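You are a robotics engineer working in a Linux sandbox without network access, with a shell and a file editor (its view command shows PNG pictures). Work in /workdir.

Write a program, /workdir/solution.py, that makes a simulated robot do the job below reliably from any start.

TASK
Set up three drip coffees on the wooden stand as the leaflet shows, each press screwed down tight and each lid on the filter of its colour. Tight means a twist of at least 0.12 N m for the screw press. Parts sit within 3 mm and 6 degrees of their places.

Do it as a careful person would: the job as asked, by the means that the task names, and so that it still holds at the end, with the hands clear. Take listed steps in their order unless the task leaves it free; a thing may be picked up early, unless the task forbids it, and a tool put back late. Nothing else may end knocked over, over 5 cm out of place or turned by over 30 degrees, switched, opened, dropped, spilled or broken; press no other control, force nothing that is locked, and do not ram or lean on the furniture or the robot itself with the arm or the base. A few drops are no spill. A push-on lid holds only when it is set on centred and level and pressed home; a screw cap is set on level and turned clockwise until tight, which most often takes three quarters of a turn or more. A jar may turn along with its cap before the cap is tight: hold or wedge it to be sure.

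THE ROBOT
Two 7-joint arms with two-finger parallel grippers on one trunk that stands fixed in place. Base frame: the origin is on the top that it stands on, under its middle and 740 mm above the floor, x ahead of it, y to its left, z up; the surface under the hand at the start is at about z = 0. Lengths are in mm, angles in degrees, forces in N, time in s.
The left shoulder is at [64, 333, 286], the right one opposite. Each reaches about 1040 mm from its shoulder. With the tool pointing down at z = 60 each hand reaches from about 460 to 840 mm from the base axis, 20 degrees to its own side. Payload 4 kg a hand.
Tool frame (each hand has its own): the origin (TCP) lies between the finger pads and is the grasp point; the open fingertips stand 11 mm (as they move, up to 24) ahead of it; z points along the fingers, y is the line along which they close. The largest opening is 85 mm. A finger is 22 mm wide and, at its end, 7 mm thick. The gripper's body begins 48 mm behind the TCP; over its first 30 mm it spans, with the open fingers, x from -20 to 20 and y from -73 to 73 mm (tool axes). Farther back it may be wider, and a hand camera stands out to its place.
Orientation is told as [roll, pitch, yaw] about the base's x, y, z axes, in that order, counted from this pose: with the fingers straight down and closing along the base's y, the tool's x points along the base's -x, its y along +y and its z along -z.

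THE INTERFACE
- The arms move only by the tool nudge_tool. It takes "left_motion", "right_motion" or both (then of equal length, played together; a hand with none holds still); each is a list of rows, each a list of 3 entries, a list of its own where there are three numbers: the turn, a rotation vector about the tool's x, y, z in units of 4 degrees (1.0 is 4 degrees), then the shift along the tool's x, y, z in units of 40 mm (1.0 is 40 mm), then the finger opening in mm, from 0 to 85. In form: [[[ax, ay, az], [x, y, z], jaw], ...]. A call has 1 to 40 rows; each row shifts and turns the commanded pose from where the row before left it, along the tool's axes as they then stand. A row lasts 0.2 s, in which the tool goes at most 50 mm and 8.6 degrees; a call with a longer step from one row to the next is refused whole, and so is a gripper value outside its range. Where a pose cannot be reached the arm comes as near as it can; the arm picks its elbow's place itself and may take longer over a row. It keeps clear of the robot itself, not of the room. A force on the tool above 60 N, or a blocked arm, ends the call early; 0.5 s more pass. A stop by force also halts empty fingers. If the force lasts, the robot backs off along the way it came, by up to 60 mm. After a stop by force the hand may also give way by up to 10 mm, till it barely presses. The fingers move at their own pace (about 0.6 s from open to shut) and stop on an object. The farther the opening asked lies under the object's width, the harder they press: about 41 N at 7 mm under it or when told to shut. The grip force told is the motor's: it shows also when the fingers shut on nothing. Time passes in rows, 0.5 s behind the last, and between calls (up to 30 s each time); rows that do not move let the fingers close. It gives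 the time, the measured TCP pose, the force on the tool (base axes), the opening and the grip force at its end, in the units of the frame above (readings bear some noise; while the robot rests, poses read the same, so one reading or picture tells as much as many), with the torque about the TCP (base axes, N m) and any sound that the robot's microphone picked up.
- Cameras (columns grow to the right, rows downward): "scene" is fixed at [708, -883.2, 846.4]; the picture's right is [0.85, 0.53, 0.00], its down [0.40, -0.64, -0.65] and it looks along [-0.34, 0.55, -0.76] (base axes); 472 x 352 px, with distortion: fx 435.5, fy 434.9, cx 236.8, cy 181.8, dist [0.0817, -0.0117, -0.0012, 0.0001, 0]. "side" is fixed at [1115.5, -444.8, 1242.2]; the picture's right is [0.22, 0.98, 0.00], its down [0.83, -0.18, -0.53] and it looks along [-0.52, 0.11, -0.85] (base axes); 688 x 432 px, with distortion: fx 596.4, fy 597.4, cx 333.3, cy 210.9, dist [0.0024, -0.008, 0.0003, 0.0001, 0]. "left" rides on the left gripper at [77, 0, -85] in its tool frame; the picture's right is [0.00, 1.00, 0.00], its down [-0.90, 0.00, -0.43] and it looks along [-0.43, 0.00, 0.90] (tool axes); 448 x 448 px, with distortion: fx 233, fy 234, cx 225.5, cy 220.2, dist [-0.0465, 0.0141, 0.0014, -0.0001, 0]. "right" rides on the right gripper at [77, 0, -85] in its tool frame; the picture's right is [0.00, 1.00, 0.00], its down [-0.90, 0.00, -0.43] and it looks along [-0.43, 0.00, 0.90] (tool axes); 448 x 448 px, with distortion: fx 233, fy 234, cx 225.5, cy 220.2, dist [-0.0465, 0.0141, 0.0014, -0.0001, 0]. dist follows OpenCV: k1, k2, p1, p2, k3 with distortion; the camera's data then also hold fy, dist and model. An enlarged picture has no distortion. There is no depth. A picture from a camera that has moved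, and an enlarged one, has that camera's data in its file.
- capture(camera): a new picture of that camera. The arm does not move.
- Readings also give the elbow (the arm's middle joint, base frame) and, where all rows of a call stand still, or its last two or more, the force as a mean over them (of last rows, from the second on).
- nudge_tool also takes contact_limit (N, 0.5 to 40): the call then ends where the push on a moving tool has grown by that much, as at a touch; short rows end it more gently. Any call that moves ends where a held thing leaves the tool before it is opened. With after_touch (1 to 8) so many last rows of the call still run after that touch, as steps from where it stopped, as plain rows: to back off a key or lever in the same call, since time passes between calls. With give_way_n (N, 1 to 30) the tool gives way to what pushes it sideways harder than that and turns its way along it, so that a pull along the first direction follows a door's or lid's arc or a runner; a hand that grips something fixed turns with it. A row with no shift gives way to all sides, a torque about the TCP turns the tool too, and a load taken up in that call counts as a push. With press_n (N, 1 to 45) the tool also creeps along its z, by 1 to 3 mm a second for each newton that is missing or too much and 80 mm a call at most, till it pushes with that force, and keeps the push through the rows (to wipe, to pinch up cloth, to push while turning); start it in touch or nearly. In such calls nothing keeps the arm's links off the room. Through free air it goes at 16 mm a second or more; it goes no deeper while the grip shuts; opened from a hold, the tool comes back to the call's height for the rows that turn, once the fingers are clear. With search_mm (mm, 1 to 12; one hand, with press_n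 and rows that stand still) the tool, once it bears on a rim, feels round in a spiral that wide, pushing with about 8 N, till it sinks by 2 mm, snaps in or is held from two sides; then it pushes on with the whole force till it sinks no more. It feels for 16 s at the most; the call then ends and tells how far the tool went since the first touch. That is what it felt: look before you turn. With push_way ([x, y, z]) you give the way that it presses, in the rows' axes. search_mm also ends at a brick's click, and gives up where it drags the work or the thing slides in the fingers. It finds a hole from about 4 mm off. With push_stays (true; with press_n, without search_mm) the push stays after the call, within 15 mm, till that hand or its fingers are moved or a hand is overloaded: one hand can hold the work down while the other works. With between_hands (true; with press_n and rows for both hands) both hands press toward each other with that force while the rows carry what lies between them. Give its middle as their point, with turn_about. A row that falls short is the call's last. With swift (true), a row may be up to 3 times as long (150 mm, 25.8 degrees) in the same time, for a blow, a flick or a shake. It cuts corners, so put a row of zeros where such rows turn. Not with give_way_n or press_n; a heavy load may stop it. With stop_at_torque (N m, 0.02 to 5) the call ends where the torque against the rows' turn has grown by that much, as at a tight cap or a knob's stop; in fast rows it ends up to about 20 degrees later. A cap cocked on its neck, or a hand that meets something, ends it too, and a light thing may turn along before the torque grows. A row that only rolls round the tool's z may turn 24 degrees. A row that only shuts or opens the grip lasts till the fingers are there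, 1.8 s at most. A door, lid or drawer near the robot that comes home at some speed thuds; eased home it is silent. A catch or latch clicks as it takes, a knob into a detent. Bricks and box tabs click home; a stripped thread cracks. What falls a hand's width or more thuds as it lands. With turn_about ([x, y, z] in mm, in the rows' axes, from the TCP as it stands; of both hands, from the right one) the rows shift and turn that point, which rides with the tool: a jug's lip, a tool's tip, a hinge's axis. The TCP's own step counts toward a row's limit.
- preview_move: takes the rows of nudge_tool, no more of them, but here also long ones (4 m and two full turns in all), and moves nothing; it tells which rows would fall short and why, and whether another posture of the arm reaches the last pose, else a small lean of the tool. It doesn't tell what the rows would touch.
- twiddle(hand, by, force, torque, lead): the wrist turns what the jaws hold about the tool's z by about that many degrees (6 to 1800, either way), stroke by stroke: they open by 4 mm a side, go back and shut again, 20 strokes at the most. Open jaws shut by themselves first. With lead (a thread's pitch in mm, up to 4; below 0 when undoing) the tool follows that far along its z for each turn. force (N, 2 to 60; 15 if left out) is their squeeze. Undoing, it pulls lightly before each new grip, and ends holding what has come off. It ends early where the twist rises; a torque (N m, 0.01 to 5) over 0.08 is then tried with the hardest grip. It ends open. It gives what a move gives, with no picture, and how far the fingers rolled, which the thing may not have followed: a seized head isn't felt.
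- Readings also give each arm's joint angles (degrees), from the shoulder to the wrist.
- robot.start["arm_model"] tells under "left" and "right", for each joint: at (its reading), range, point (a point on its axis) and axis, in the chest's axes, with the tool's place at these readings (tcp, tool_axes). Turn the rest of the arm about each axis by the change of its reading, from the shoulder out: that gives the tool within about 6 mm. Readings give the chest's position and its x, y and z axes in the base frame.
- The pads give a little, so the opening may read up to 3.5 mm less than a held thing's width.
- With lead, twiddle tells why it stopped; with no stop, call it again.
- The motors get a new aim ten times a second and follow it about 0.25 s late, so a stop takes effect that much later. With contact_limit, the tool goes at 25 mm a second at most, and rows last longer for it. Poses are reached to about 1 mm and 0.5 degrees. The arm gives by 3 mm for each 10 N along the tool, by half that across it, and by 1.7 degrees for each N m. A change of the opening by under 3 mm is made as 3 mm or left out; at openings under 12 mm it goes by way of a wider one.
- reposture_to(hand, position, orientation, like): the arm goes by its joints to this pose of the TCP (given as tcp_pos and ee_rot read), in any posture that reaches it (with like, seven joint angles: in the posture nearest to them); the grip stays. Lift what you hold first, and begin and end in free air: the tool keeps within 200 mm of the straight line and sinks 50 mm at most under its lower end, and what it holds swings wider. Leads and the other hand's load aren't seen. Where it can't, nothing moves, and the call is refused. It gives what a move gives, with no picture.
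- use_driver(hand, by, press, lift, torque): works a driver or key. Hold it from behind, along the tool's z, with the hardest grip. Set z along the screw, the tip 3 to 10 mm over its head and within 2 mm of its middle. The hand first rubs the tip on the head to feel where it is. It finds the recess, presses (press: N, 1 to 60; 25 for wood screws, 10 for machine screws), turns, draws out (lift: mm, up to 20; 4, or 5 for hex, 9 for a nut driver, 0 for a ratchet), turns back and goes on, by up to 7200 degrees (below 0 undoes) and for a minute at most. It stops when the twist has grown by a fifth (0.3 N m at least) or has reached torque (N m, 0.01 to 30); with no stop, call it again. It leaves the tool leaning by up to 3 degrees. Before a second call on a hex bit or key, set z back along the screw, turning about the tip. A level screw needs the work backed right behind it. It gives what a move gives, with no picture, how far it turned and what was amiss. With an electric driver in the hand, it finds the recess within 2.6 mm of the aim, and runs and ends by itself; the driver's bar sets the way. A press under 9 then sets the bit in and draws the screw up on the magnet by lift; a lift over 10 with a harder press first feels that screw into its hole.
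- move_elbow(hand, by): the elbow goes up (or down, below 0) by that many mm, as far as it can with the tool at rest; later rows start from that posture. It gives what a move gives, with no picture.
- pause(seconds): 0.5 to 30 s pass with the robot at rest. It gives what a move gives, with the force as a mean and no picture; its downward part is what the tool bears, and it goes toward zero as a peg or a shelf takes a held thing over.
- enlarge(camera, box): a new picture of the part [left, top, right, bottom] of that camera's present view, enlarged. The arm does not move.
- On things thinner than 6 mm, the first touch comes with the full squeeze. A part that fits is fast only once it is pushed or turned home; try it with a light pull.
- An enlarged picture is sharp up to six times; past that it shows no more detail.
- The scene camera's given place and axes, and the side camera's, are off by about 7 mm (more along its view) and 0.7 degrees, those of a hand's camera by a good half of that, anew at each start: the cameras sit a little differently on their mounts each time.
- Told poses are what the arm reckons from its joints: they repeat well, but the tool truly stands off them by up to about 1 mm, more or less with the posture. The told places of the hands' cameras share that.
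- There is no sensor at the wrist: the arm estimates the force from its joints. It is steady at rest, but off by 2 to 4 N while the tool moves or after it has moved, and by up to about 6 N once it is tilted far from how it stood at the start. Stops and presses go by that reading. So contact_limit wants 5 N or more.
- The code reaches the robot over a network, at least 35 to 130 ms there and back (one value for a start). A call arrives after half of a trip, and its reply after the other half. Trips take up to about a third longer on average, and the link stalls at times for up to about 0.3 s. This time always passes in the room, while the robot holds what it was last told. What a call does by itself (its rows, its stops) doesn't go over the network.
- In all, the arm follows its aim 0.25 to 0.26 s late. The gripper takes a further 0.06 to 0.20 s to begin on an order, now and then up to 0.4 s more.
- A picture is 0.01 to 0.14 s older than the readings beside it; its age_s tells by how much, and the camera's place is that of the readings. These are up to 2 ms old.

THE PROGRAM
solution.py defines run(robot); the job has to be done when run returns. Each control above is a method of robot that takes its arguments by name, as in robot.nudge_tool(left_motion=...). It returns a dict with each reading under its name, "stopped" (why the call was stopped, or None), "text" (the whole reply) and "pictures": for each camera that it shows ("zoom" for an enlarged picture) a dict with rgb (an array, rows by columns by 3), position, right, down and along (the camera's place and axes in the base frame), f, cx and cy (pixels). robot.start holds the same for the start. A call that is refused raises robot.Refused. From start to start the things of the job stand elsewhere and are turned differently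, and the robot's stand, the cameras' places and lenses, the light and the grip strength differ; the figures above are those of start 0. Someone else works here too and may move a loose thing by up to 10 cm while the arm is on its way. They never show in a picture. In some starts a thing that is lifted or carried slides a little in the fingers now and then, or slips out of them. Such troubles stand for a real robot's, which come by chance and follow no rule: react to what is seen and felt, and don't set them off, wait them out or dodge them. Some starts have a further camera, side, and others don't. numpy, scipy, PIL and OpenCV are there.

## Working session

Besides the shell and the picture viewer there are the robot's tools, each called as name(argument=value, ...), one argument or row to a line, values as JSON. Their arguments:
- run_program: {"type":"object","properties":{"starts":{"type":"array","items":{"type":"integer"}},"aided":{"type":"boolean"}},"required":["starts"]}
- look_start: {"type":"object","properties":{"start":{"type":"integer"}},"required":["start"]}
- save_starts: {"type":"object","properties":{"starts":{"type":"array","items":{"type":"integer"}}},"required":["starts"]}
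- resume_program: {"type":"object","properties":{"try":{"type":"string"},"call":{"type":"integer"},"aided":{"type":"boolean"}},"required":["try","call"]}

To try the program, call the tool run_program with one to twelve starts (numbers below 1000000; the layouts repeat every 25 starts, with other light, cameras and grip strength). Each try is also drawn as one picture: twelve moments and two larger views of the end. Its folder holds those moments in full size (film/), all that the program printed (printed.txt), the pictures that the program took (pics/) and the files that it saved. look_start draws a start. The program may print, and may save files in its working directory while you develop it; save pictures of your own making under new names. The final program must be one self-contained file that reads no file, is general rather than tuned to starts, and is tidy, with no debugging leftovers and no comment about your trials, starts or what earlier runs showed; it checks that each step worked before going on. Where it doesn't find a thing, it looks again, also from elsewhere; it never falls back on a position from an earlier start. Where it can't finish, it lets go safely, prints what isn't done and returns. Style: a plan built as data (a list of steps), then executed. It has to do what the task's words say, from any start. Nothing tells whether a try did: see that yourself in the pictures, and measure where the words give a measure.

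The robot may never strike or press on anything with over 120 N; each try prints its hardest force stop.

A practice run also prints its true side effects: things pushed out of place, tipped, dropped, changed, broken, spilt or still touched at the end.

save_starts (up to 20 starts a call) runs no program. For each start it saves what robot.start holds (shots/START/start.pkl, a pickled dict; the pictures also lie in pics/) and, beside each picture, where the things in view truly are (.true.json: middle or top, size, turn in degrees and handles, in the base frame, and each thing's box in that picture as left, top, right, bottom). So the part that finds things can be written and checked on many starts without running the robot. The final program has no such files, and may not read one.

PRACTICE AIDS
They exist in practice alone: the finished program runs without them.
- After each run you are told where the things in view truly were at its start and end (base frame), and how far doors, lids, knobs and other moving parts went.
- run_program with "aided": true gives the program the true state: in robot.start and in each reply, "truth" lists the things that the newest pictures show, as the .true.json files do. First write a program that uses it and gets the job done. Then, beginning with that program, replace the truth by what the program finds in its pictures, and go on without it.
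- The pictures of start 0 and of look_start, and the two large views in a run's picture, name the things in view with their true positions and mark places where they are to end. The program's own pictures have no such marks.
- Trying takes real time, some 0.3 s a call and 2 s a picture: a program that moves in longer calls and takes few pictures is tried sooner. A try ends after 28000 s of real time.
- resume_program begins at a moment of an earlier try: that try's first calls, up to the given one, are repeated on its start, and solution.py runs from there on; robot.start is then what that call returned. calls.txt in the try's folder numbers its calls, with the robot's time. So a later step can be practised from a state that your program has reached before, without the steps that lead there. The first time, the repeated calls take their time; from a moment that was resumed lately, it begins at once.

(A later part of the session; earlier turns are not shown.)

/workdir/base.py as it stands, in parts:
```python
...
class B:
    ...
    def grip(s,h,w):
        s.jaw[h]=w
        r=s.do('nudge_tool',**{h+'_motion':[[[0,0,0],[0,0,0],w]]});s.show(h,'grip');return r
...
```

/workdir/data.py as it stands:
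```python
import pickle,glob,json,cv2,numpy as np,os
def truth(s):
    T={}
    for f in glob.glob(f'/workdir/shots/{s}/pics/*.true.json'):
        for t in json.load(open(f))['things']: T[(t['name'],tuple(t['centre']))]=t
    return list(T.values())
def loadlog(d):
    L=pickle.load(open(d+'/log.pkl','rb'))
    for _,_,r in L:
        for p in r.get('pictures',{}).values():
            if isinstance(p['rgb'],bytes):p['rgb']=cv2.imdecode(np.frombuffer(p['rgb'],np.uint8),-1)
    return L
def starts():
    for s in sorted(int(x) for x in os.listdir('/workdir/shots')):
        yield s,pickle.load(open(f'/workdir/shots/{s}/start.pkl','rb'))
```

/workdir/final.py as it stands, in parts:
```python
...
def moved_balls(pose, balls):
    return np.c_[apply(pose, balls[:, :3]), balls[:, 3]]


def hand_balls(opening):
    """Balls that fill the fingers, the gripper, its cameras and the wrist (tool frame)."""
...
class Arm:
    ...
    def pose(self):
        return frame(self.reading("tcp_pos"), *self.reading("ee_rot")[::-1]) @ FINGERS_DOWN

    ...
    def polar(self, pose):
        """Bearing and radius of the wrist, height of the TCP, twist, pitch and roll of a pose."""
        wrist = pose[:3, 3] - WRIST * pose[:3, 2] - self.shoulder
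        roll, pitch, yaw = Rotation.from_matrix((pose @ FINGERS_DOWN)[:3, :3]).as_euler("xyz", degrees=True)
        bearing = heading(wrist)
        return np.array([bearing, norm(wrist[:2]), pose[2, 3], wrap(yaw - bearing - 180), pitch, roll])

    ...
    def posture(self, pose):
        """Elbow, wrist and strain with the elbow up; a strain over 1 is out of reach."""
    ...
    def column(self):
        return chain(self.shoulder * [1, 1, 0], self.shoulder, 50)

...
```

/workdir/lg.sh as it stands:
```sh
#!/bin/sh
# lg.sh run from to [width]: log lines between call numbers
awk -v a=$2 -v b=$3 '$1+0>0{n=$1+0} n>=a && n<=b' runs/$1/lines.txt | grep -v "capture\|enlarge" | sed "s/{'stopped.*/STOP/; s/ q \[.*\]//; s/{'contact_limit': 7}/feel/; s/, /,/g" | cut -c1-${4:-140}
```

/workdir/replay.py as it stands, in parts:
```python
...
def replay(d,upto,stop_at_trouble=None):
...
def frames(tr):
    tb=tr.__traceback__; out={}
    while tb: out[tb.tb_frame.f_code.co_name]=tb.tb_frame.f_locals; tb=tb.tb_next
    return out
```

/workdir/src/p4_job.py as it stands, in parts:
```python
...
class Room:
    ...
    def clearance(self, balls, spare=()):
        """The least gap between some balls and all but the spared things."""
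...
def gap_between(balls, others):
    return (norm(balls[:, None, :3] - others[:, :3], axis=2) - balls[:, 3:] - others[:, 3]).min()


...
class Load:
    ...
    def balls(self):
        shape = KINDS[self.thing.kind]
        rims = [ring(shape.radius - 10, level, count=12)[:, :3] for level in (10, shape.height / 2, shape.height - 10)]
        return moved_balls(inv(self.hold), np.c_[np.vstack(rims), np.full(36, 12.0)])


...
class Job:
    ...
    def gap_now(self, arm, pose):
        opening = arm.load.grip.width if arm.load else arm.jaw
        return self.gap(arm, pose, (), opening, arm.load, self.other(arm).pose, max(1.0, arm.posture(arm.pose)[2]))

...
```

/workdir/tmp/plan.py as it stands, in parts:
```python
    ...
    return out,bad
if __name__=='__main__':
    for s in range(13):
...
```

```bash
cd /workdir && cat src/p2_see.py
```

```text
# ------------------------------------------------------------------ the parts

def ring(radius, height, centre=(0.0, 0.0), count=60, first=0.0):
    """Points and tangents along a level circle."""
    a = np.radians(first + np.linspace(0, 360, count, endpoint=False))
    return np.c_[centre[0] + radius * np.cos(a), centre[1] + radius * np.sin(a), np.full(count, height),
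                 -np.sin(a), np.cos(a), np.zeros(count)]


def outline(corners, count=20):
    """Points and tangents along the sides of a polygon, short of its corners."""
    corners = np.array(corners, float)
    return np.vstack([np.c_[a + np.linspace(0.12, 0.88, count)[:, None] * (b - a), np.tile(unit(b - a), (count, 1))]
                      for a, b in zip(corners, np.roll(corners, -1, axis=0))])


def rectangle(x, y, z):
    return [(-x, -y, z), (x, -y, z), (x, y, z), (-x, y, z)]


@dataclass(frozen=True)
class Kind:
    """A kind of part, measured from the middle of its foot."""
    radius: float
    height: float
    rings: tuple        # (radius, height) of its sharp round edges, the plainest first
    core: tuple         # (radius, height) of the body that hides edges behind it

    @property
    def edges(self):
        return np.vstack([ring(*edge) for edge in self.rings])


KINDS = {
    "glass": Kind(33.0, 85.0, ((24.7, 23.4), (33.0, 84.5), (29.95, 84.5)), (0.0, 0.0)),
    "filter": Kind(44.5, 60.0, ((44.05, 8.3), (30.5, 59.5), (27.3, 59.5)), (31.3, 58.5)),
    "press": Kind(26.0, 46.0, ((26.0, 2.65),), (9.0, 46.0)),
    "lid": Kind(32.5, 34.0, ((32.5, 7.7), (27.0, 15.25), (7.9, 32.3)), (0.0, 0.0)),
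}
PALE_KINDS, COLOURS = ("glass", "press"), ("red", "gold", "teal")
PRESS_HOLES = np.vstack([ring(10.0, 3.0, count=8), ring(16.25, 3.0, count=14, first=9.0), ring(22.5, 3.0, count=20)])[:, :3]
EAR_RADIUS, EAR_HEIGHT = 37.5, 48.0

STAND_HALF, STAND_TOP = (175.0, 53.0), 22.0
HOLLOWS, HOLLOW_RADIUS, HOLLOW_FLOOR = (-115.0, 0.0, 115.0), 30.1, 11.0
STAND_EDGES = np.vstack([outline(rectangle(*STAND_HALF, STAND_TOP))]
                        + [ring(HOLLOW_RADIUS, STAND_TOP, (x, 0.0)) for x in HOLLOWS])

LEAFLET_HALF, LEAFLET_RUN, LEAFLET_TOP, LEAFLET_DEPTH = 210.0, 152.0, 265.0, 195.0


def on_leaflet(across, up):
    """Points of the leaflet's face, across in -1..1 and up in 0..1, from the middle of its lower edge."""
    across, up = np.broadcast_arrays(across, up)
    return np.stack([across * LEAFLET_HALF, up * LEAFLET_RUN, up * LEAFLET_TOP], axis=-1)


@dataclass(eq=False)
class Thing:
    kind: str
    colour: str
    pose: np.ndarray
    score: float = 0.0
    placed: bool = False

    def __str__(self):
        return f"{self.colour} {self.kind}".strip()

    @property
    def body(self):
        """The cylinder round it."""
        return self.pose, KINDS[self.kind].radius, KINDS[self.kind].height


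def hull(pose, radius, height, margin=0.0):
    """Points round a cylinder."""
    return apply(pose, np.vstack([ring(radius + margin, level, count=16)[:, :3] for level in (0, height)]))


# ------------------------------------------------------------------ pictures

def camera_pose(picture):
    pose = np.eye(4)
    pose[:3, :3] = Rotation.from_matrix(np.c_[picture["right"], picture["down"], picture["along"]]).as_matrix()
    pose[:3, 3] = picture["position"]
    return pose


def pinhole(lens, pose, points):
    """Pixels of points for a camera at this pose; far outside the picture for those it cannot show."""
    local = (points - pose[:3, 3]) @ pose[:3, :3]
    depth = np.maximum(local[..., 2], 1e-3)
    x, y = np.clip(local[..., 0] / depth, -2, 2), np.clip(local[..., 1] / depth, -2, 2)
    k1, k2, p1, p2, _ = lens.get("dist", (0, 0, 0, 0, 0))
    rr = x * x + y * y
    bulge = 1 + k1 * rr + k2 * rr * rr
    x, y = x * bulge + 2 * p1 * x * y + p2 * (rr + 2 * x * x), y * bulge + 2 * p2 * x * y + p1 * (rr + 2 * y * y)
    return np.stack([lens["cx"] + lens["f"] * x, lens["cy"] + lens.get("fy", lens["f"]) * y], axis=-1)


def sample(image, pixels):
    """Values of an image at pixels of any shape."""
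    flat = pixels.reshape(-1, 2).astype(np.float32)
    padded = np.resize(flat, (len(flat) // 1024 + 1, 1024, 2))
    values = cv2.remap(image, padded, None, cv2.INTER_LINEAR, borderMode=cv2.BORDER_REPLICATE)
    return values.reshape(-1, *image.shape[2:])[:len(flat)].reshape(pixels.shape[:-1] + image.shape[2:])


def colour_masks(rgb):
    """Which pixels look like which material; hues are taken relative to the green table."""
    shade = cv2.GaussianBlur(rgb.astype(np.float32), (0, 0), 0.6) + 2
    red, blue = np.log(shade[..., 0] / shade[..., 1]), np.log(shade[..., 2] / shade[..., 1])
    green = (red < -0.08) & (red > -0.45) & (blue < -0.03) & (blue > -0.45) & (shade[..., 1] > 60)
    table = [np.median(c[green]) for c in (red, blue, shade[..., 1])] if green.mean() > 0.05 else (-0.14, -0.19, 170)
    red, blue, light = red - table[0], blue - table[1], shade.max(axis=2) / table[2]
    masks = {"table": (abs(red) < 0.075) & (abs(blue) < 0.15) & (light > 0.35),
             "red": (red > 0.7) & (blue > -0.3) & (light > 0.15),
             "gold": (red > 0.2) & (blue < -0.5) & (light > 0.25),
             "teal": (red < -0.35) & (light > 0.15),
             "wood": (red > 0.3) & (red < 0.8) & (blue > -0.45) & (blue < 0.1) & (light > 0.2),
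             "black": (abs(red - 0.16) < 0.2) & (blue > -0.12) & (light < 0.6),
             "pale": (red > 0.075) & (red < 0.3) & (blue > -0.25) & (light > 0.5)}
    masks["print"] = masks["red"] | masks["gold"] | masks["teal"] | masks["wood"]
    return {name: mask.astype(np.float32) for name, mask in masks.items()}


class View:
    """A picture of a hand's camera, with the tool's pose, the camera's place on it and the fingers' opening."""

    def __init__(self, picture, tool, mount, opening):
        self.lens, self.rgb = picture, np.ascontiguousarray(picture["rgb"])
        self.tool, self.pose, self.opening = tool, tool @ mount, opening
        lab = cv2.cvtColor(self.rgb, cv2.COLOR_RGB2LAB).astype(np.float32) * np.float32([1, 2, 2])
        self.lab = cv2.GaussianBlur(lab, (0, 0), 0.8)
        self.masks = colour_masks(self.rgb)

    def project(self, points):
        return pinhole(self.lens, self.pose, points)

    def scale(self, point):
        """Pixels to the mm at a point."""
        return self.lens["f"] / max((point - self.pose[:3, 3]) @ self.pose[:3, 2], 1.0)

    def shows(self, points):
        """Which points lie in the picture and not behind the gripper."""
        pixels = self.project(points)
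        shown = np.all((pixels > 1) & (pixels < np.array(self.rgb.shape[1::-1]) - 2), axis=-1)
        eye, local = apply(inv(self.tool), self.pose[:3, 3]), apply(inv(self.tool), points)
        for face in (12.0, -12.0):
            share = np.minimum((eye[0] - face) / np.maximum(eye[0] - local[..., 0], 1e-3), 1.0)
            x, y, z = np.moveaxis(eye + (local - eye) * share[..., None], -1, 0)
            out, back = abs(y) - self.opening / 2, tip_ahead(self.opening) + 1.5 - z
            finger = (back > 0) & (out > -1.5) & (out < 16 + 1.2 * np.maximum(back - 25, 0))
            shown &= ~((x < 13) & (finger | (z < -38)))
        return shown

    def look_up(self, mask, points):
        return sample(self.masks[mask], self.project(points))

    def edge_field(self, blur):
        """The direction of the edges as doubled angles, of length near 1 where there is one."""
        image = cv2.GaussianBlur(self.lab, (0, 0), blur)
        return doubled_angles(image, 1.5 / (1 + blur))


def doubled_angles(image, floor):
    gx, gy = cv2.Sobel(image, -1, 1, 0) / 8, cv2.Sobel(image, -1, 0, 1) / 8
    power = (gx * gx + gy * gy).sum(axis=2)
    field = np.dstack([(gx * gx - gy * gy).sum(axis=2), (2 * gx * gy).sum(axis=2)])
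    return field / (power + floor * np.sqrt(power) + floor ** 2)[..., None]


def behind(view, points, pose, radius, height):
    """Which points an upright cylinder at this pose hides."""
    eye, local = apply(inv(pose), view.pose[:3, 3]), apply(inv(pose), points)
    levels = np.linspace(np.clip(local[:, 2] + 2, 0, None), height, 12)
    share = ((levels - local[:, 2]) / (eye[2] - local[:, 2]))[..., None]
    return (local[:, 2] < height) & (norm((local + share * (eye - local))[..., :2], axis=-1) < radius).any(axis=0)


# ------------------------------------------------------------------ fitting edges

def edge_pixels(view, edges, poses):
    """Pixels and normals of a model's edges at one or many poses."""
    turn, place = np.swapaxes(poses[..., :3, :3], -1, -2), poses[..., None, :3, 3]
    pixels = view.project(edges[:, :3] @ turn + place)
    tangents = unit(view.project((edges[:, :3] + 0.3 * edges[:, 3:]) @ turn + place) - pixels)
    return pixels, tangents[..., ::-1] * [1, -1]


def best_match(view, edges, poses, blur):
    """Of many poses, the one whose edges run along those of the picture."""
    field, scores = view.edge_field(max(0.7, blur * view.scale(poses[0][:3, 3]))), []
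    for some in np.array_split(poses, len(poses) // 2000 + 1):
        pixels, normals = edge_pixels(view, edges, some)
        found, nx, ny = sample(field, pixels), normals[..., 0], normals[..., 1]
        scores.append((found[..., 0] * (nx * nx - ny * ny) + found[..., 1] * 2 * nx * ny).mean(axis=1))
    return poses[np.concatenate(scores).argmax()]


def find_edges(view, edges, pose, window):
    """The model's points that have an edge of the picture near, with its pixels and normals."""
    pixels, normals = edge_pixels(view, edges, pose)
    reach = max(2.0, window * view.scale(pose[:3, 3]))
    steps = np.arange(-np.ceil(2 * reach) - 1, np.ceil(2 * reach) + 2) / 2
    profile = sample(view.lab, pixels[:, None] + normals[:, None] * steps[:, None])
    slope = norm(profile[:, 2:] - profile[:, :-2], axis=2)
    peak, each = slope.argmax(axis=1), np.arange(len(edges))
    good = (peak > 0) & (peak < slope.shape[1] - 1) & (slope[each, peak] > 1.5)
    peak = np.clip(peak, 1, slope.shape[1] - 2)
    before, top, after = (slope[each, peak + k] for k in (-1, 0, 1))
    offset = steps[peak + 1] + 0.25 * (before - after) / np.minimum(before - 2 * top + after, -1e-6)
    return edges[good, :3], (pixels + normals * offset[:, None])[good], normals[good]


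def misfit(view, camera, pose, found):
    """How far found edges lie off the model, in mm."""
    points, pixels, normals = found
    return ((pinhole(view.lens, camera, apply(pose, points)) - pixels) * normals).sum(axis=1) / view.scale(pose[:3, 3])


def fit_edges(view, edges, pose, slack, windows=(1.5, 0.9, 0.6)):
    """Fits a pose that may be off by about slack (shift, turn). Also gives the share of edges that agree."""
    move, grain = np.zeros(6), max(0.2, 0.5 / view.scale(pose[:3, 3]))
    for window in windows:
        found = find_edges(view, edges, pose @ small_move(move), window)
        move = least_squares(
            lambda six: np.r_[misfit(view, view.pose, pose @ small_move(six), found), 0.3 * six / slack],
            move, loss="soft_l1" if window > 1 else "cauchy", f_scale=grain, x_scale=slack, max_nfev=15).x
    pose = pose @ small_move(move)
    return pose, np.sum(abs(misfit(view, view.pose, pose, found)) < 1.5 * grain) / max(len(edges), 1)


def grid_of_poses(pose, x=(0,), y=(0,), z=(0,), yaw=(0,), pitch=(0,)):
    """The pose, shifted and turned along its own axes in all these ways."""
    values = np.array(list(itertools.product(x, y, z, yaw, pitch)), float)
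    moves = np.tile(np.eye(4), (len(values), 1, 1))
    moves[:, :3, :3] = Rotation.from_euler("ZY", values[:, 3:], degrees=True).as_matrix()
    moves[:, :3, 3] = values[:, :3]
    return pose @ moves


def span(reach, step):
    return np.arange(-round(reach / step), round(reach / step) + 1) * step


def visible_edges(view, edges, pose, hiders=()):
    """The edges that neither the gripper nor one of the cylinders (pose, radius, height) hides."""
    points = apply(pose, edges[:, :3])
    shown = view.shows(points)
    for hider in hiders:
        shown &= ~behind(view, points, *hider)
    return edges[shown]


# ------------------------------------------------------------------ finding things

WORK_AREA = (np.arange(-100.0, 950.0, 2.0), np.arange(-780.0, 420.0, 2.0))


def level_grid(xs, ys, height):
    x, y = np.meshgrid(xs, ys)
    return np.dstack([x, y, np.full(x.shape, height)])


def spot_things(view):
    """All upright parts on the table that a whole picture shows."""
    dx, dy = np.meshgrid(span(60, 2), span(60, 2))
    radii, doubled = np.hypot(dx, dy), 2 * np.arctan2(dy, dx)

    def mean_over(values, shown, kernel):
        cover = cv2.filter2D(shown, -1, abs(kernel) / abs(kernel).sum())
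        return cv2.filter2D(values * shown, -1, kernel / abs(kernel).sum()) / np.maximum(cover, 0.7)

    def layer(radius, height):
        points = level_grid(*WORK_AREA, height)
        pixels, shown = view.project(points), view.shows(points).astype(np.float32)
        field = doubled_angles(cv2.GaussianBlur(sample(view.lab, pixels), (0, 0), 0.7), 3.0)
        band = np.exp(-(radii - radius) ** 2 / 2)
        roundness = (mean_over(field[..., 0], shown, band * np.cos(doubled))
                     + mean_over(field[..., 1], shown, band * np.sin(doubled))) * 2 / np.pi
        return pixels, shown, np.maximum(roundness, 0)

    def filled(mask, pixels, shown, inner, outer):
        return mean_over(sample(view.masks[mask], pixels), shown, 1.0 * ((radii > inner) & (radii < outer)))

    names, maps = [], []
    for kind, shape in KINDS.items():
        radius = shape.rings[0][0]
        pixels, shown, roundness = layer(*shape.rings[0])
        if kind == "filter":
            roundness = np.sqrt(roundness * layer(29.0, shape.height)[2])
        for colour in ("",) if kind in PALE_KINDS else COLOURS:
            inside = filled(colour or "pale", pixels, shown, radius - 12, radius - 2)
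            around = filled(colour or "pale", pixels, shown, radius + 3, radius + 12)
            names.append((kind, colour))
            maps.append(roundness * np.maximum(inside - 0.6 * around, 0))
    best, which = np.max(maps, axis=0), np.argmax(maps, axis=0)
    return [Thing(*names[which[row, column]], frame((WORK_AREA[0][column], WORK_AREA[1][row], 0)), best[row, column])
            for row, column in np.argwhere((best > 0.15) & (best == maximum_filter(best, 41)))]


def find_layout(views, probes):
    """The pose on the table at which probes (mask, weight, level points) agree best with the views, and how well."""
    xs, ys = (axis[::2] for axis in WORK_AREA)
    layers = []
    for mask, weight, points in probes:
        grid = level_grid(xs, ys, points[0][2])
        shown = [view.shows(grid) for view in views]
        votes = sum(seen * (2 * view.look_up(mask, grid) - 1) for view, seen in zip(views, shown))
        layers.append((weight * votes / (sum(shown) + 0.3)).astype(np.float32))
    best = (-np.inf, None)
    for yaw in range(0, 360, 3):
        score = 0
        for layer, (_, _, points) in zip(layers, probes):
            kernel = np.zeros((141, 141), np.float32)
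            cells = np.round(apply(frame(yaw=yaw), points)[:, :2] / 4).astype(int) + 70
            np.add.at(kernel, (cells[:, 1], cells[:, 0]), 1 / len(points))
            score = score + cv2.filter2D(layer, -1, kernel, borderType=cv2.BORDER_CONSTANT)
        row, column = np.unravel_index(score.argmax(), score.shape)
        if score[row, column] > best[0]:
            best = (score[row, column], frame((xs[column], ys[row], 0), yaw))
    return best[1], best[0] / sum(abs(weight) for _, weight, _ in probes)


def find_stand(views):
    x, y = STAND_HALF
    pose, agreement = find_layout(views, [("wood", 1, outline(rectangle(x - 8, y - 8, STAND_TOP))[:, :3]),
                                          ("wood", -1, outline(rectangle(x + 18, y + 18, STAND_TOP / 2))[:, :3])])
    return pose if agreement > 0.62 else None


def fit_stand(view, guess, hiders):
    """The stand's exact pose near a guess; None if it is not there."""
    edges = visible_edges(view, STAND_EDGES, guess, hiders)
    if len(edges) < 60:
        return None
    rough = best_match(view, edges[::2], grid_of_poses(guess, span(20, 2), span(20, 2), yaw=span(6, 1)), 1.2)
    pose, agreement = fit_edges(view, edges, rough, np.array([20, 20, 0.5, 0.1, 0.1, 5]), (4, 2.5, 2.5))
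    return level(pose, 0) if agreement > 0.45 else None


def find_leaflet(views):
    def row(left, right, up):
        return on_leaflet(np.linspace(left, right, 30), up)

    pose, agreement = find_layout(views, [
        ("print", 1, row(0.3, 0.91, 0.17)), ("print", 1, row(0.3, 0.91, 0.245)), ("print", 1, row(-0.33, 0.15, 0.14)),
        ("pale", 1, row(-0.95, 0.95, 0.04)), ("pale", 1, row(0.3, 0.95, 0.33)), ("pale", 1, row(-0.95, -0.4, 0.5)),
        ("table", 1, row(-1, 1, 0) - [0, 14, 0])])
    return pose if agreement > 0.55 else None


def read_colour_order(views, leaflet):
    """The colours from left to right in the leaflet's picture from above."""
    votes = np.zeros((3, 3))
    for place, across in enumerate((0.39, 0.605, 0.825)):
        points = apply(leaflet, on_leaflet(across + span(0.06, 0.01), 0.207 + span(0.04, 0.01)[:, None]))
        for view in views:
            votes[place] += [np.mean(view.shows(points) * view.look_up(colour, points)) for colour in COLOURS]
    order = [COLOURS[k] for k in votes.argmax(axis=1)]
    return order if len(set(order)) == 3 and votes.max(axis=1).min() > 0.3 else None


# ------------------------------------------------------------------ measuring things

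STANDING = np.array([20.0, 20.0, 4.0, 1.5, 1.5, 0.01])
RESTING = np.array([20.0, 20.0, 0.5, 0.3, 0.3, 0.01])
TILTED = np.array([20.0, 20.0, 4.0, 8.0, 8.0, 0.01])
HELD = np.array([20.0, 3.0, 20.0, 1.5, 10.0, 0.01])


def locate(view, kind, poses, slack, hiders=()):
    """Searches the poses for a part and fits it. Gives its pose and the share of its edges that agree."""
    shape, middle = KINDS[kind], poses[len(poses) // 2]

    def edges_at(pose):
        return visible_edges(view, shape.edges, pose, [*hiders, (pose, *shape.core)])

    if len(edges_at(middle)) < 0.25 * len(shape.edges):
        return middle, 0.0
    guesses = middle, best_match(view, edges_at(middle)[::len(shape.rings) // 2 + 1], poses, 0.5)
    return max((fit_edges(view, edges_at(pose), pose, slack) for pose in guesses), key=lambda fit: fit[1])


def dark_dots(view, scale):
    """The pixels of dark dots of the size of a press's holes."""
    light, size = view.lab[..., 0], 2 * int(1.3 * scale) + 3
    filled = cv2.morphologyEx(light, cv2.MORPH_CLOSE, cv2.getStructuringElement(cv2.MORPH_ELLIPSE, (size, size)))
    _, _, boxes, centres = cv2.connectedComponentsWithStats((filled - light > 0.17 * filled + 3).astype(np.uint8))
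    dot = (boxes[:, 2:4].max(axis=1) < 2.2 * scale + 3) & (boxes[:, 2:4].min(axis=1) > 0.5 * scale)
    return np.vstack([centres[dot], [-1e4, -1e4]])


def locate_holes(view, poses, slack, holes=PRESS_HOLES):
    """Searches the poses for a press by the holes in its disc. Gives its pose and how many holes agree."""
    scale = view.scale(poses[len(poses) // 2][:3, 3])
    dots = cKDTree(dark_dots(view, scale))
    off = dots.query(view.project(holes @ np.swapaxes(poses[:, :3, :3], 1, 2) + poses[:, None, :3, 3]))[0] / scale
    pose, move = poses[np.exp(-off ** 2).sum(axis=1).argmax()], np.zeros(6)

    def pixels(six):
        return view.project(apply(pose @ small_move(six), holes))

    for window in (1.5, 0.8, 0.5):
        off, nearest = dots.query(pixels(move))
        near = off < window * scale
        move = least_squares(
            lambda six: np.r_[(pixels(six) - dots.data[nearest])[near].ravel() / scale, 0.2 * six / slack],
            move, loss="soft_l1", f_scale=0.15, x_scale=slack).x
    return pose @ small_move(move), near.sum()


def find_press(view, pose, depth):
    """A press near a pose, turned in any way; None if no holes show there."""
    poses = grid_of_poses(pose, span(1, 1), span(1, 1), span(depth, 2), span(90, 2))
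    pose, holes = locate_holes(view, poses, np.array([5.0, 5.0, depth + 1, 1.0, 1.0, 5.0]))
    return pose if holes >= 12 else None


def find_held(view, kind, pose, turn):
    """A part that may have slid or swung in the fingers, which hold it at this turn; None if it is not there."""
    shape = KINDS[kind]
    if kind == "press":
        pivot = frame((0, 0, shape.height))
        poses = grid_of_poses(pose @ pivot, x=span(8, 1), y=span(1, 1), z=span(12, 1), pitch=span(12, 2)) @ inv(pivot)
        pose, holes = locate_holes(view, poses, HELD, apply(frame(yaw=-turn), PRESS_HOLES))
        return pose if holes >= 12 else None
    edges = visible_edges(view, ring(*shape.rings[0]), pose, [(pose, *shape.core)])
    pose = best_match(view, edges, grid_of_poses(pose, span(12, 1), span(2, 1), span(14, 1)), 0.5)
    pose, pivot = fit_edges(view, edges, pose, STANDING)[0], frame((0, 0, shape.rings[0][1]))
    poses = grid_of_poses(pose @ pivot, x=span(1.5, 0.5), z=span(3, 0.5), pitch=span(14, 1)) @ inv(pivot)
    pose, agreement = locate(view, kind, poses, HELD)
    return pose if agreement > 0.5 else None


def ear_turn(view, pose):
    """By how much a filter's black ears are turned from the pose's x axis; a half hidden one is left out."""
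    points = apply(pose, np.vstack([ring(radius, EAR_HEIGHT, count=360)[:, :3] for radius in EAR_RADIUS + span(3, 1.5)]))
    shown = (view.shows(points) & ~behind(view, points, pose, *KINDS["filter"].core)).reshape(-1, 360)
    dark, shown = (shown * view.look_up("black", points).reshape(-1, 360)).mean(axis=0), shown.mean(axis=0)
    off = abs(wrap(np.arange(360) - np.arange(360)[:, None]))
    peak = (((off < 9) - 0.5 * ((off > 14) & (off < 24))) @ dark).reshape(2, 180).sum(axis=0).argmax()
    ears = off[[peak, peak + 180]] < 18
    weights = dark * ears[ears @ shown > (ears @ shown).max() - 1].sum(axis=0)
    if weights.sum() < 7:
        raise Trouble("the filter's ears do not show")
    return wrap(peak + weights @ wrap(np.arange(360) - peak, 180) / weights.sum(), 180)


def find_part(view, kind, poses, slack, hiders=()):
    """A part among the poses, with its x axis along a filter's ears or a press's tab; None if it is not there."""
    pose, agreement = locate(view, kind, poses, slack, hiders)
    if agreement < 0.55:
        return None
    if kind == "filter":
        return pose @ frame(yaw=ear_turn(view, pose))
    return find_press(view, pose, 0) if kind == "press" else pose


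def find_seated(view, kind, pose):
    """A part that has been set down about here, even if it lies cocked; None if it is not there."""
    if kind == "press":
        return find_press(view, pose, 8)
    upright = grid_of_poses(pose, span(6, 1), span(6, 1), span(4, 2))
    cocked = grid_of_poses(shifted(pose, 4 * UP), span(6, 1.5), span(6, 1.5), span(4, 2), span(90, 30), span(12, 4))
    found = find_part(view, kind, upright, TILTED)
    return find_part(view, kind, cocked, TILTED) if found is None else found


def identify(view, spot):
    """The part that an enlarged picture shows at a spotted place, or None."""
    eye, seen = view.pose[:3, 3], apply(spot.pose, [0, 0, KINDS[spot.kind].rings[0][1]])
    for kind in (spot.kind,) if spot.colour else ("press", "glass"):
        place = eye + (seen - eye) * (eye[2] - KINDS[kind].rings[0][1]) / (eye[2] - seen[2])
        pose = find_part(view, kind, grid_of_poses(frame(place * [1, 1, 0]), span(7, 1), span(7, 1), span(12, 4)), STANDING)
        if pose is not None:
            return Thing(kind, spot.colour, level(pose, 0))
    return None


def solve_mounting(sightings, part):
    """The camera's error on its mount, from (view, edges found) of one upright part; also the misfit left."""
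    def misfits(values):
        correction, pose = small_move(values[:6]), shifted(part, (*values[6:], 0))
        return np.concatenate([misfit(view, view.pose @ correction, pose, found) for view, found in sightings]
                              + [values[:6] / [8, 8, 8, 0.8, 0.8, 0.8]])

    fit = least_squares(misfits, np.zeros(8), loss="soft_l1", f_scale=0.2)
    return small_move(fit.x[:6]), np.percentile(abs(fit.fun), 75)
```

```bash
cd /workdir && diff final.py <(head -n $(wc -l < final.py) runs/024_start0/solution.py) && echo same; for r in 0 5 7 10 11 12 2; do echo == $r; grep -n "TROUBLE\|# choose" runs/024_start$r/lines.txt | cut -c1-150 | awk '/TROUBLE/{print prev; print} {prev=$0}' | head -12; done
```

```text
same
== 0
156:  # choose right glass [561.5,-211.3,0.0] yaw -0 tilt 0.0 w 65.3 polar [ 13. 515.  72.   2.   0.   0.]
165:### TROUBLE the glass is not where it was
261:  # choose right gold filter [316.6,178.4,0.0] yaw 82 tilt 0.0 w 59.6 polar [ 63. 569.  45.   4.   0.   0.]
275:### TROUBLE the right arm finds no clear way
275:### TROUBLE the right arm finds no clear way
278:### TROUBLE the right arm finds no clear way
278:### TROUBLE the right arm finds no clear way
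281:### TROUBLE the right arm finds no clear way
289:  # choose right gold filter [321.9,178.6,1.1] yaw -113 tilt 0.2 w 59.6 polar [ 63. 571.  46.   4.   0.   0.]
303:### TROUBLE the right arm finds no clear way
303:### TROUBLE the right arm finds no clear way
306:### TROUBLE the right arm finds no clear way
== 5
210:  # choose right red filter [125.2,-6.7,0.0] yaw -77 tilt 0.0 w 59.6 polar [  79.  330.   45. -125.    0.    0.]
229:### TROUBLE the right arm was stopped: stopped in row 3 (right hand): the held thing left the tool; the commanded pose is now the measured one
277:  # choose right gold filter [79.5,180.4,0.0] yaw 56 tilt 0.0 w 59.6 polar [ 88. 511.  45. -62.   0.   0.]
292:### TROUBLE the right arm was stopped: stopped in row 4 (right hand): the held thing left the tool; the commanded pose is now the measured one
303:  # choose right gold filter [49.6,229.4,0.0] yaw 37 tilt 0.0 w 59.6 polar [ 97. 499.  47. 136. -15.   0.]
304:### TROUBLE the right arm has no room to look from
307:  # choose right gold filter [49.6,229.4,0.0] yaw 37 tilt 0.0 w 59.6 polar [ 97. 499.  47. 136. -15.   0.]
308:### TROUBLE the right arm has no room to look from
311:  # choose right gold filter [49.6,229.4,0.0] yaw 37 tilt 0.0 w 59.6 polar [ 97. 499.  47. 136. -15.   0.]
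312:### TROUBLE the right arm has no room to look from
315:  # choose right gold filter [49.6,229.4,0.0] yaw 37 tilt 0.0 w 59.6 polar [ 97. 499.  47. 136. -15.   0.]
316:### TROUBLE the right arm has no room to look from
== 7
160:  # choose right glass [497.0,-159.5,0.0] yaw 0 tilt 0.0 w 65.3 polar [ 21. 469.  72.  -6.   0.   0.]
174:### TROUBLE the right arm was stopped: stopped in row 3 (right hand): the held thing left the tool; the commanded pose is now the measured one
274:  # choose right gold filter [271.4,217.6,0.0] yaw 47 tilt 0.0 w 59.6 polar [ 69. 587.  45.  -7.   0.   0.]
275:### TROUBLE the right arm finds no clear way
278:  # choose right gold filter [271.4,217.6,0.0] yaw 47 tilt 0.0 w 59.6 polar [ 69. 587.  45. -52.   0.   0.]
279:### TROUBLE the right arm finds no clear way
282:  # choose right gold filter [271.4,217.6,0.0] yaw 47 tilt 0.0 w 59.6 polar [ 69. 587.  45.  -7.   0.   0.]
283:### TROUBLE the right arm finds no clear way
286:  # choose right gold filter [271.4,217.6,0.0] yaw 47 tilt 0.0 w 59.6 polar [ 69. 587.  45. -52.   0.   0.]
287:### TROUBLE the right arm finds no clear way
968:  # choose left gold lid [209.8,-406.9,0.0] yaw 0 tilt 0.0 w 15.6 polar [-77. 669.  48. -13.  15.   0.]
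970:### TROUBLE the left arm finds no clear way
== 10
173:  # choose right glass [520.0,-129.3,0.0] yaw -0 tilt 0.0 w 65.3 polar [ 24. 502.  72.   6.   0.   0.]
185:### TROUBLE the glass is not where it was
285:  # choose right gold filter [309.6,183.8,0.0] yaw -41 tilt 0.0 w 59.6 polar [ 64. 571.  45.  45.   0.   0.]
303:### TROUBLE the right arm finds no clear way
303:### TROUBLE the right arm finds no clear way
306:### TROUBLE the right arm finds no clear way
306:### TROUBLE the right arm finds no clear way
309:### TROUBLE the right arm finds no clear way
1087:  # choose right gold lid [492.1,-389.8,0.0] yaw 0 tilt 0.0 w 15.6 polar [ -8. 436.  46.  -7.   0.   0.]
1092:### TROUBLE the gold lid is not where it was
== 11
257:  # choose right gold filter [331.9,208.5,0.0] yaw 4 tilt 0.0 w 59.6 polar [ 65. 566.  46. -32.   8.   0.]
258:### TROUBLE the right arm has no room to look from
261:  # choose right gold filter [331.9,208.5,0.0] yaw 4 tilt 0.0 w 59.6 polar [ 56. 609.  47. -82. -15.   0.]
275:### TROUBLE the right arm finds no clear way
275:### TROUBLE the right arm finds no clear way
278:### TROUBLE the right arm finds no clear way
278:### TROUBLE the right arm finds no clear way
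281:### TROUBLE the right arm finds no clear way
289:  # choose left gold filter [332.4,206.9,0.1] yaw 154 tilt 0.2 w 59.6 polar [-24. 300.  45.  -2.  -0.  -0.]
290:### TROUBLE the right arm finds no clear way
293:  # choose right gold filter [332.4,206.9,0.1] yaw 154 tilt 0.2 w 59.6 polar [ 59. 582.  47.  64.   8.  -0.]
294:### TROUBLE the right arm has no room to look from
== 12
216:  # choose right red filter [220.7,28.6,0.0] yaw 76 tilt 0.0 w 59.6 polar [ 66. 393.  45.  -5.   0.   0.]
230:### TROUBLE the right arm was stopped: stopped in row 3 (right hand): the held thing left the tool; the commanded pose is now the measured one
272:  # choose right gold filter [291.5,200.8,0.0] yaw -69 tilt 0.0 w 59.6 polar [ 66. 579.  45.  14.   0.   0.]
273:### TROUBLE the right arm finds no clear way
966:  # choose right gold lid [477.5,-491.9,0.0] yaw 0 tilt 0.0 w 15.6 polar [-21. 448.  46.   6.   0.   0.]
983:### TROUBLE the right arm was stopped: stopped in row 6 (right hand): the held thing left the tool; the commanded pose is now the measured one
== 2
710:  # choose right press [740.1,-425.7,0.0] yaw -63 tilt 0.0 w 6.8 polar [ -8. 687.  56. -55.   0.   0.]
747:### TROUBLE the right arm finds no clear way
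```

View /workdir/runs/024_start0/film.png

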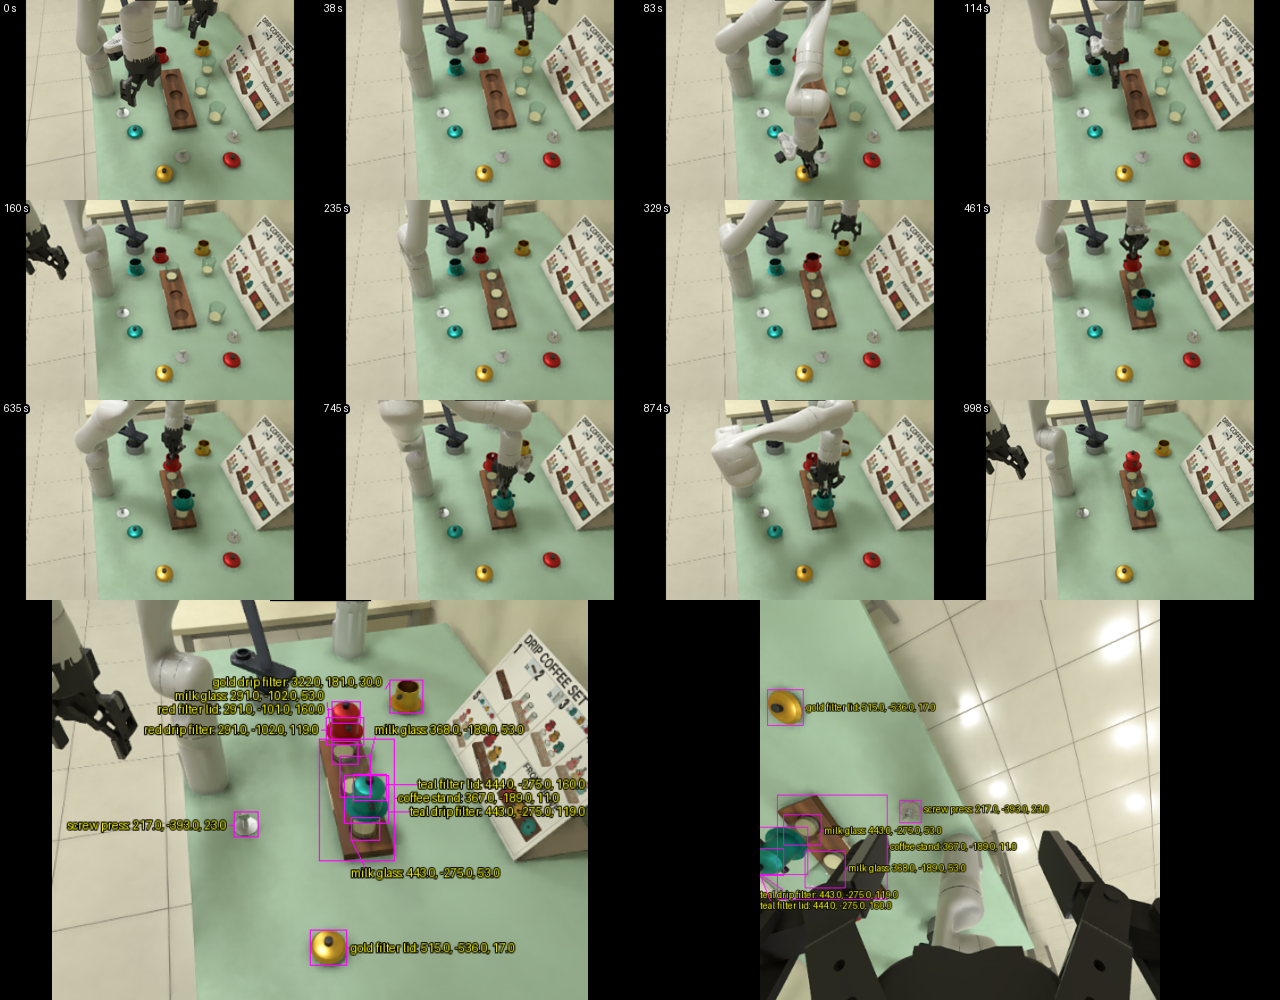

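```bash
cd /workdir && ./lg.sh 024_start0 150 215 170 | sed -n 1,60p; cat > tmp/why.py <<'E'
import sys; sys.path.insert(0,'/workdir')
from replay import *
np.set_printoptions(precision=0,suppress=True,linewidth=200)
def parts(job,arm,pose):
    opening = arm.load.grip.width if arm.load else arm.jaw
    other=job.other(arm); load=arm.load
    hand = F.moved_balls(pose, np.vstack([F.hand_balls(opening), load.balls]) if load else F.hand_balls(opening))
    links=arm.links(pose); balls=np.vstack([hand,links])
    return dict(strain=round(arm.posture(pose)[2],2),room_h=round(job.room.clearance(hand)),room_l=round(job.room.clearance(links)),mast=round(F.gap_between(balls,F.MAST)-10),other=round(F.gap_between(balls,other.balls(other.pose))-10),col=round(F.gap_between(hand,arm.column())-10))
if __name__=='__main__':
    job,tr=replay(sys.argv[1],9999,sys.argv[2] if len(sys.argv)>2 else 'no clear way')
    fr=frames(tr); print(list(fr))
    L=fr['travel']; arm=L['arm']; print(arm.name,arm.polar(arm.pose),arm.polar(L['goal']),L['at_ends'], 'other',job.other(arm).pose[:3,3])
    print('start',parts(job,arm,arm.pose)); print('goal',parts(job,arm,L['goal']))
    for path in L['ways']:
        g=[job.gap_now(arm,p) for p in path]; i=int(np.argmin(g))
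        print(len(path),i,round(g[i],1),arm.polar(path[i]),parts(job,arm,path[i]))
E
python3 tmp/why.py 024_start0
```

```text
150 nudge r 3  t 214.4 [613.0,-161.9,126.6] [-0.1,0.1,-165.2] F [-0.1,-1.2,-2.0] Tz 0.03 w 64.4 40.6 
152 nudge r 27  t 220.6 [357.9,-299.4,117.7] [-0.1,0.2,-165.2] F [-0.2,-0.8,-0.4] Tz 0.14 w 64.4 41.0 
  # measure_seat [442.8,-276.9,10.2] yaw -49 tilt 0.0
155 nudge r 4  t 222.1 [442.7,-276.4,118.3] [-0.1,-0.1,-164.7] F [-0.8,0.3,-2.1] Tz 0.05 w 64.4 40.6 
  # locate glass [442.1,-276.8,47.3] yaw -165 tilt 0.5 agree 0.75 TRUE [443.0,-276.0] z46.0 yaw 19.0 tilt 0
  # measure_load hold [-0.2 -0.3 71. ]
157 nudge r 2  t 223.4 [443.0,-276.1,98.8] [0.3,0.5,-164.7] F [-0.3,-0.1,-0.9] Tz 0.14 w 64.4 40.7 
158 nudge r 10 feel t 226.3 [443.9,-276.6,81.6] [-0.1,0.4,-165.1] F [-0.2,0.4,0.8] Tz 0.07 w 64.4 40.6 STOP
159 nudge r 1  t 227.4 [443.8,-276.6,81.6] [-0.1,0.4,-165.1] F [-0.2,0.4,0.4] Tz 0.07 w 85.0 0.0 
160 nudge r 3  t 228.6 [443.2,-275.9,127.1] [-0.1,0.5,-165.1] F [0.7,-0.8,0.8] Tz 0.07 w 85.0 0.1 
161 nudge r 1  t 229.3 [443.1,-276.1,126.7] [-0.1,0.4,-165.1] F [0.7,-0.8,0.9] Tz 0.07 w 85.0 0.2 
  # locate glass [443.4,-276.5,10.6] yaw -165 tilt 0.2 agree 0.94 TRUE [444.0,-276.0] z10.0 yaw 18.0 tilt 0
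### set_in_place ('filter',0) cpu 32
  # choose right red filter [155.4,5.4,0.0] yaw -85 tilt 0.0 w 59.6 polar [ 74. 349.  45.   6.   0.   0.]
164 nudge r 22  t 234.8 [155.0,4.8,164.6] [0.1,-0.1,-99.6] F [1.5,-0.8,1.1] Tz -0.04 w 85.0 0.1 
  # locate filter [160.2,5.4,0.0] yaw -85 tilt 0.2 agree 0.97 TRUE [160.0,6.0] z0.0 yaw -85.0 tilt 0
  # ear_turn -84.6 TRUE [160.0,6.0] z0.0 yaw -85.0 tilt 0
168 nudge r 4  t 238.2 [160.1,4.8,90.2] [0.1,-0.1,-99.7] F [0.0,-0.7,1.4] Tz -0.18 w 85.0 0.0 
  # locate filter [160.4,5.3,0.4] yaw -85 tilt 0.2 agree 0.99 TRUE [160.0,6.0] z0.0 yaw -85.0 tilt 0
  # ear_turn -84.7 TRUE [160.0,6.0] z0.0 yaw -85.0 tilt 0
171 nudge r 2  t 239.4 [159.9,5.0,90.2] [0.1,0.0,-99.6] F [0.6,-0.1,1.0] Tz -0.15 w 85.0 0.0 
172 nudge r 10 feel t 241.9 [160.1,5.0,45.2] [0.1,-0.1,-99.6] F [0.1,0.1,0.7] Tz -0.16 w 85.0 0.0 
173 nudge r 1  t 243.6 [160.0,4.9,45.2] [0.1,-0.1,-99.6] F [-0.1,0.4,0.8] Tz -0.19 w 60.9 40.8 
174 nudge r 3  t 244.7 [160.5,5.0,99.9] [0.1,-0.1,-99.6] F [-0.1,0.0,0.2] Tz 0.03 w 60.9 40.5 
176 nudge r 24  t 250.2 [228.4,-165.1,164.9] [-0.2,-0.3,-135.3] F [0.7,1.2,1.1] Tz 0.11 w 60.9 40.2 
  # locate glass [291.1,-103.5,10.4] yaw 120 tilt 0.2 agree 0.98 TRUE [291.0,-103.0] z10.0 yaw -62.0 tilt 0
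  # measure_seat [291.1,-103.5,89.0] yaw 120 tilt 0.0
179 nudge r 4  t 251.8 [290.9,-103.2,164.5] [-0.1,0.0,-135.3] F [-0.4,0.0,-0.9] Tz 0.08 w 60.9 40.8 
  # locate filter [291.4,-102.7,119.9] yaw -135 tilt 0.4 agree 0.94 TRUE [291.0,-102.0] z119.0 yaw -120.0 tilt 0
  # measure_load hold [ 0.8 -0.3 44.6]
181 nudge r 2  t 253.1 [289.6,-103.6,145.7] [0.3,0.2,-135.0] F [0.9,0.3,-0.1] Tz 0.04 w 60.9 40.8 
182 nudge r 2  t 254.0 [290.0,-103.8,145.5] [0.3,0.2,-135.0] F [1.0,0.1,0.0] Tz 0.11 w 60.9 40.2 
183 nudge r 7 feel t 256.0 [290.7,-103.6,133.9] [0.1,0.0,-134.9] F [2.6,-1.4,5.6] Tz 0.14 w 60.9 40.9 
184 nudge r 1  t 257.5 [290.5,-103.7,133.9] [0.2,0.1,-134.9] F [2.5,-0.4,1.3] Tz 0.17 w 84.7 0.0 
185 nudge r 3  t 258.7 [289.7,-103.7,176.7] [0.1,0.1,-134.9] F [-0.1,0.3,-0.2] Tz -0.08 w 84.7 0.1 
186 nudge r 1  t 259.4 [289.7,-103.8,176.4] [0.1,0.0,-134.9] F [-0.1,0.3,-0.2] Tz -0.08 w 84.7 0.1 
  # locate filter [291.0,-103.2,89.3] yaw -135 tilt 0.3 agree 1.00 TRUE [291.0,-103.0] z89.0 yaw -120.0 tilt 0
  # ear_turn 60.1 TRUE [291.0,-103.0] z89.0 yaw -120.0 tilt 0
### set_in_place ('filter',1) cpu 35
  # choose right gold filter [316.6,178.4,0.0] yaw 82 tilt 0.0 w 59.6 polar [ 63. 569.  45.   4.   0.   0.]
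189 nudge r 15  t 263.4 [317.3,178.2,163.4] [-0.1,-0.1,-113.1] F [0.5,-0.3,0.4] Tz 0.12 w 84.7 0.0 
  # locate filter [321.2,178.1,0.2] yaw 82 tilt 0.2 agree 0.97 TRUE [321.0,179.0] z0.0 yaw 82.0 tilt 0
  # ear_turn 82.1 TRUE [321.0,179.0] z0.0 yaw 82.0 tilt 0
193 nudge r 4  t 266.3 [321.1,177.6,90.7] [0.2,0.0,-112.6] F [-0.2,0.7,1.4] Tz 0.13 w 84.7 0.1 
  # locate filter [321.3,178.1,0.5] yaw 82 tilt 0.2 agree 0.99 TRUE [321.0,179.0] z0.0 yaw 82.0 tilt 0
  # ear_turn 82.0 TRUE [321.0,179.0] z0.0 yaw 82.0 tilt 0
196 nudge r 2  t 267.5 [321.5,177.9,90.2] [0.2,0.1,-113.1] F [0.6,0.2,0.8] Tz 0.01 w 84.7 0.2 
197 nudge r 10 feel t 270.0 [321.4,177.9,45.7] [0.2,0.0,-113.1] F [-0.6,-1.3,2.1] Tz 0.13 w 84.7 0.1 
198 nudge r 1  t 272.1 [321.4,178.0,46.1] [0.2,0.1,-113.1] F [-0.6,-0.5,1.6] Tz -0.06 w 60.9 40.4 
199 nudge r 3  t 273.2 [321.2,177.7,100.7] [0.2,0.0,-113.1] F [0.5,0.0,0.1] Tz 0.0 w 60.9 40.4 
### TROUBLE the right arm finds no clear way
### recover  cpu 37
### set_in_place ('filter',1) cpu 37
### TROUBLE the right arm finds no clear way
### recover  cpu 37
### set_in_place ('filter',1) cpu 37
### TROUBLE the right arm finds no clear way
### recover  cpu 38
201 nudge r 2  t 275.1 [321.3,177.8,100.7] [0.2,0.1,-113.1] F [0.5,0.0,0.1] Tz 0.01 w 60.9 40.8 
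202 nudge r 20 feel t 279.7 [321.7,178.6,46.2] [0.2,0.1,-113.1] F [1.5,0.8,4.3] Tz 0.14 w 60.9 41.0 
set glass 2 in place: the glass is not where it was
stopped at 199 trouble
['attempt', 'set_in_place', 'deliver', 'measure_seat', 'visit', 'travel']
right [ 63. 571. 101.   4.   0.   0.] [ 33. 260. 240. -33.   0.   0.] 23.79249029492003 other [352. 330. 368.]
start {'strain': np.float64(0.42), 'room_h': 54, 'room_l': 192, 'mast': 184, 'other': 27, 'col': 441}
goal {'strain': np.float64(0.53), 'room_h': 45, 'room_l': 270, 'mast': 253, 'other': 385, 'col': 147}
27 7 -28.1 [ 63. 571. 340.   4.   0.   0.] {'strain': np.float64(0.82), 'room_h': 147, 'room_l': 230, 'mast': 194, 'other': -28, 'col': 465}
31 7 -28.1 [ 63. 571. 340.   4.   0.   0.] {'strain': np.float64(0.82), 'room_h': 147, 'room_l': 230, 'mast': 194, 'other': -28, 'col': 465}
36 10 -inf [ 63. 570. 413.   4.   0.   0.] {'strain': np.float64(1.02), 'room_h': 184, 'room_l': 231, 'mast': 189, 'other': -1, 'col': 471}
40 10 -inf [ 63. 562. 423.   4.   0.   0.] {'strain': np.float64(1.04), 'room_h': 192, 'room_l': 238, 'mast': 191, 'other': 7, 'col': 466}
26 7 -28.1 [ 63. 571. 340.   4.   0.   0.] {'strain': np.float64(0.82), 'room_h': 147, 'room_l': 230, 'mast': 194, 'other': -28, 'col': 465}
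30 7 -28.1 [ 63. 571. 340.   4.   0.   0.] {'strain': np.float64(0.82), 'room_h': 147, 'room_l': 230, 'mast': 194, 'other': -28, 'col': 465}
35 10 -inf [ 63. 570. 413.   4.   0.   0.] {'strain': np.float64(1.02), 'room_h': 184, 'room_l': 231, 'mast': 189, 'other': -1, 'col': 471}
39 10 -inf [ 63. 562. 423.   4.   0.   0.] {'strain': np.float64(1.04), 'room_h': 192, 'room_l': 238, 'mast': 191, 'other': 7, 'col': 466}
31 7 -28.1 [ 63. 571. 340.   4.   0.   0.] {'strain': np.float64(0.82), 'room_h': 147, 'room_l': 230, 'mast': 194, 'other': -28, 'col': 465}
35 7 -28.1 [ 63. 571. 340.   4.   0.   0.] {'strain': np.float64(0.82), 'room_h': 147, 'room_l': 230, 'mast': 194, 'other': -28, 'col': 465}
40 10 -inf [ 63. 570. 413.   4.   0.   0.] {'strain': np.float64(1.02), 'room_h': 184, 'room_l': 231, 'mast': 189, 'other': -1, 'col': 471}
44 10 -inf [ 63. 562. 423.   4.   0.   0.] {'strain': np.float64(1.04), 'room_h': 192, 'room_l': 238, 'mast': 191, 'other': 7, 'col': 466}
```

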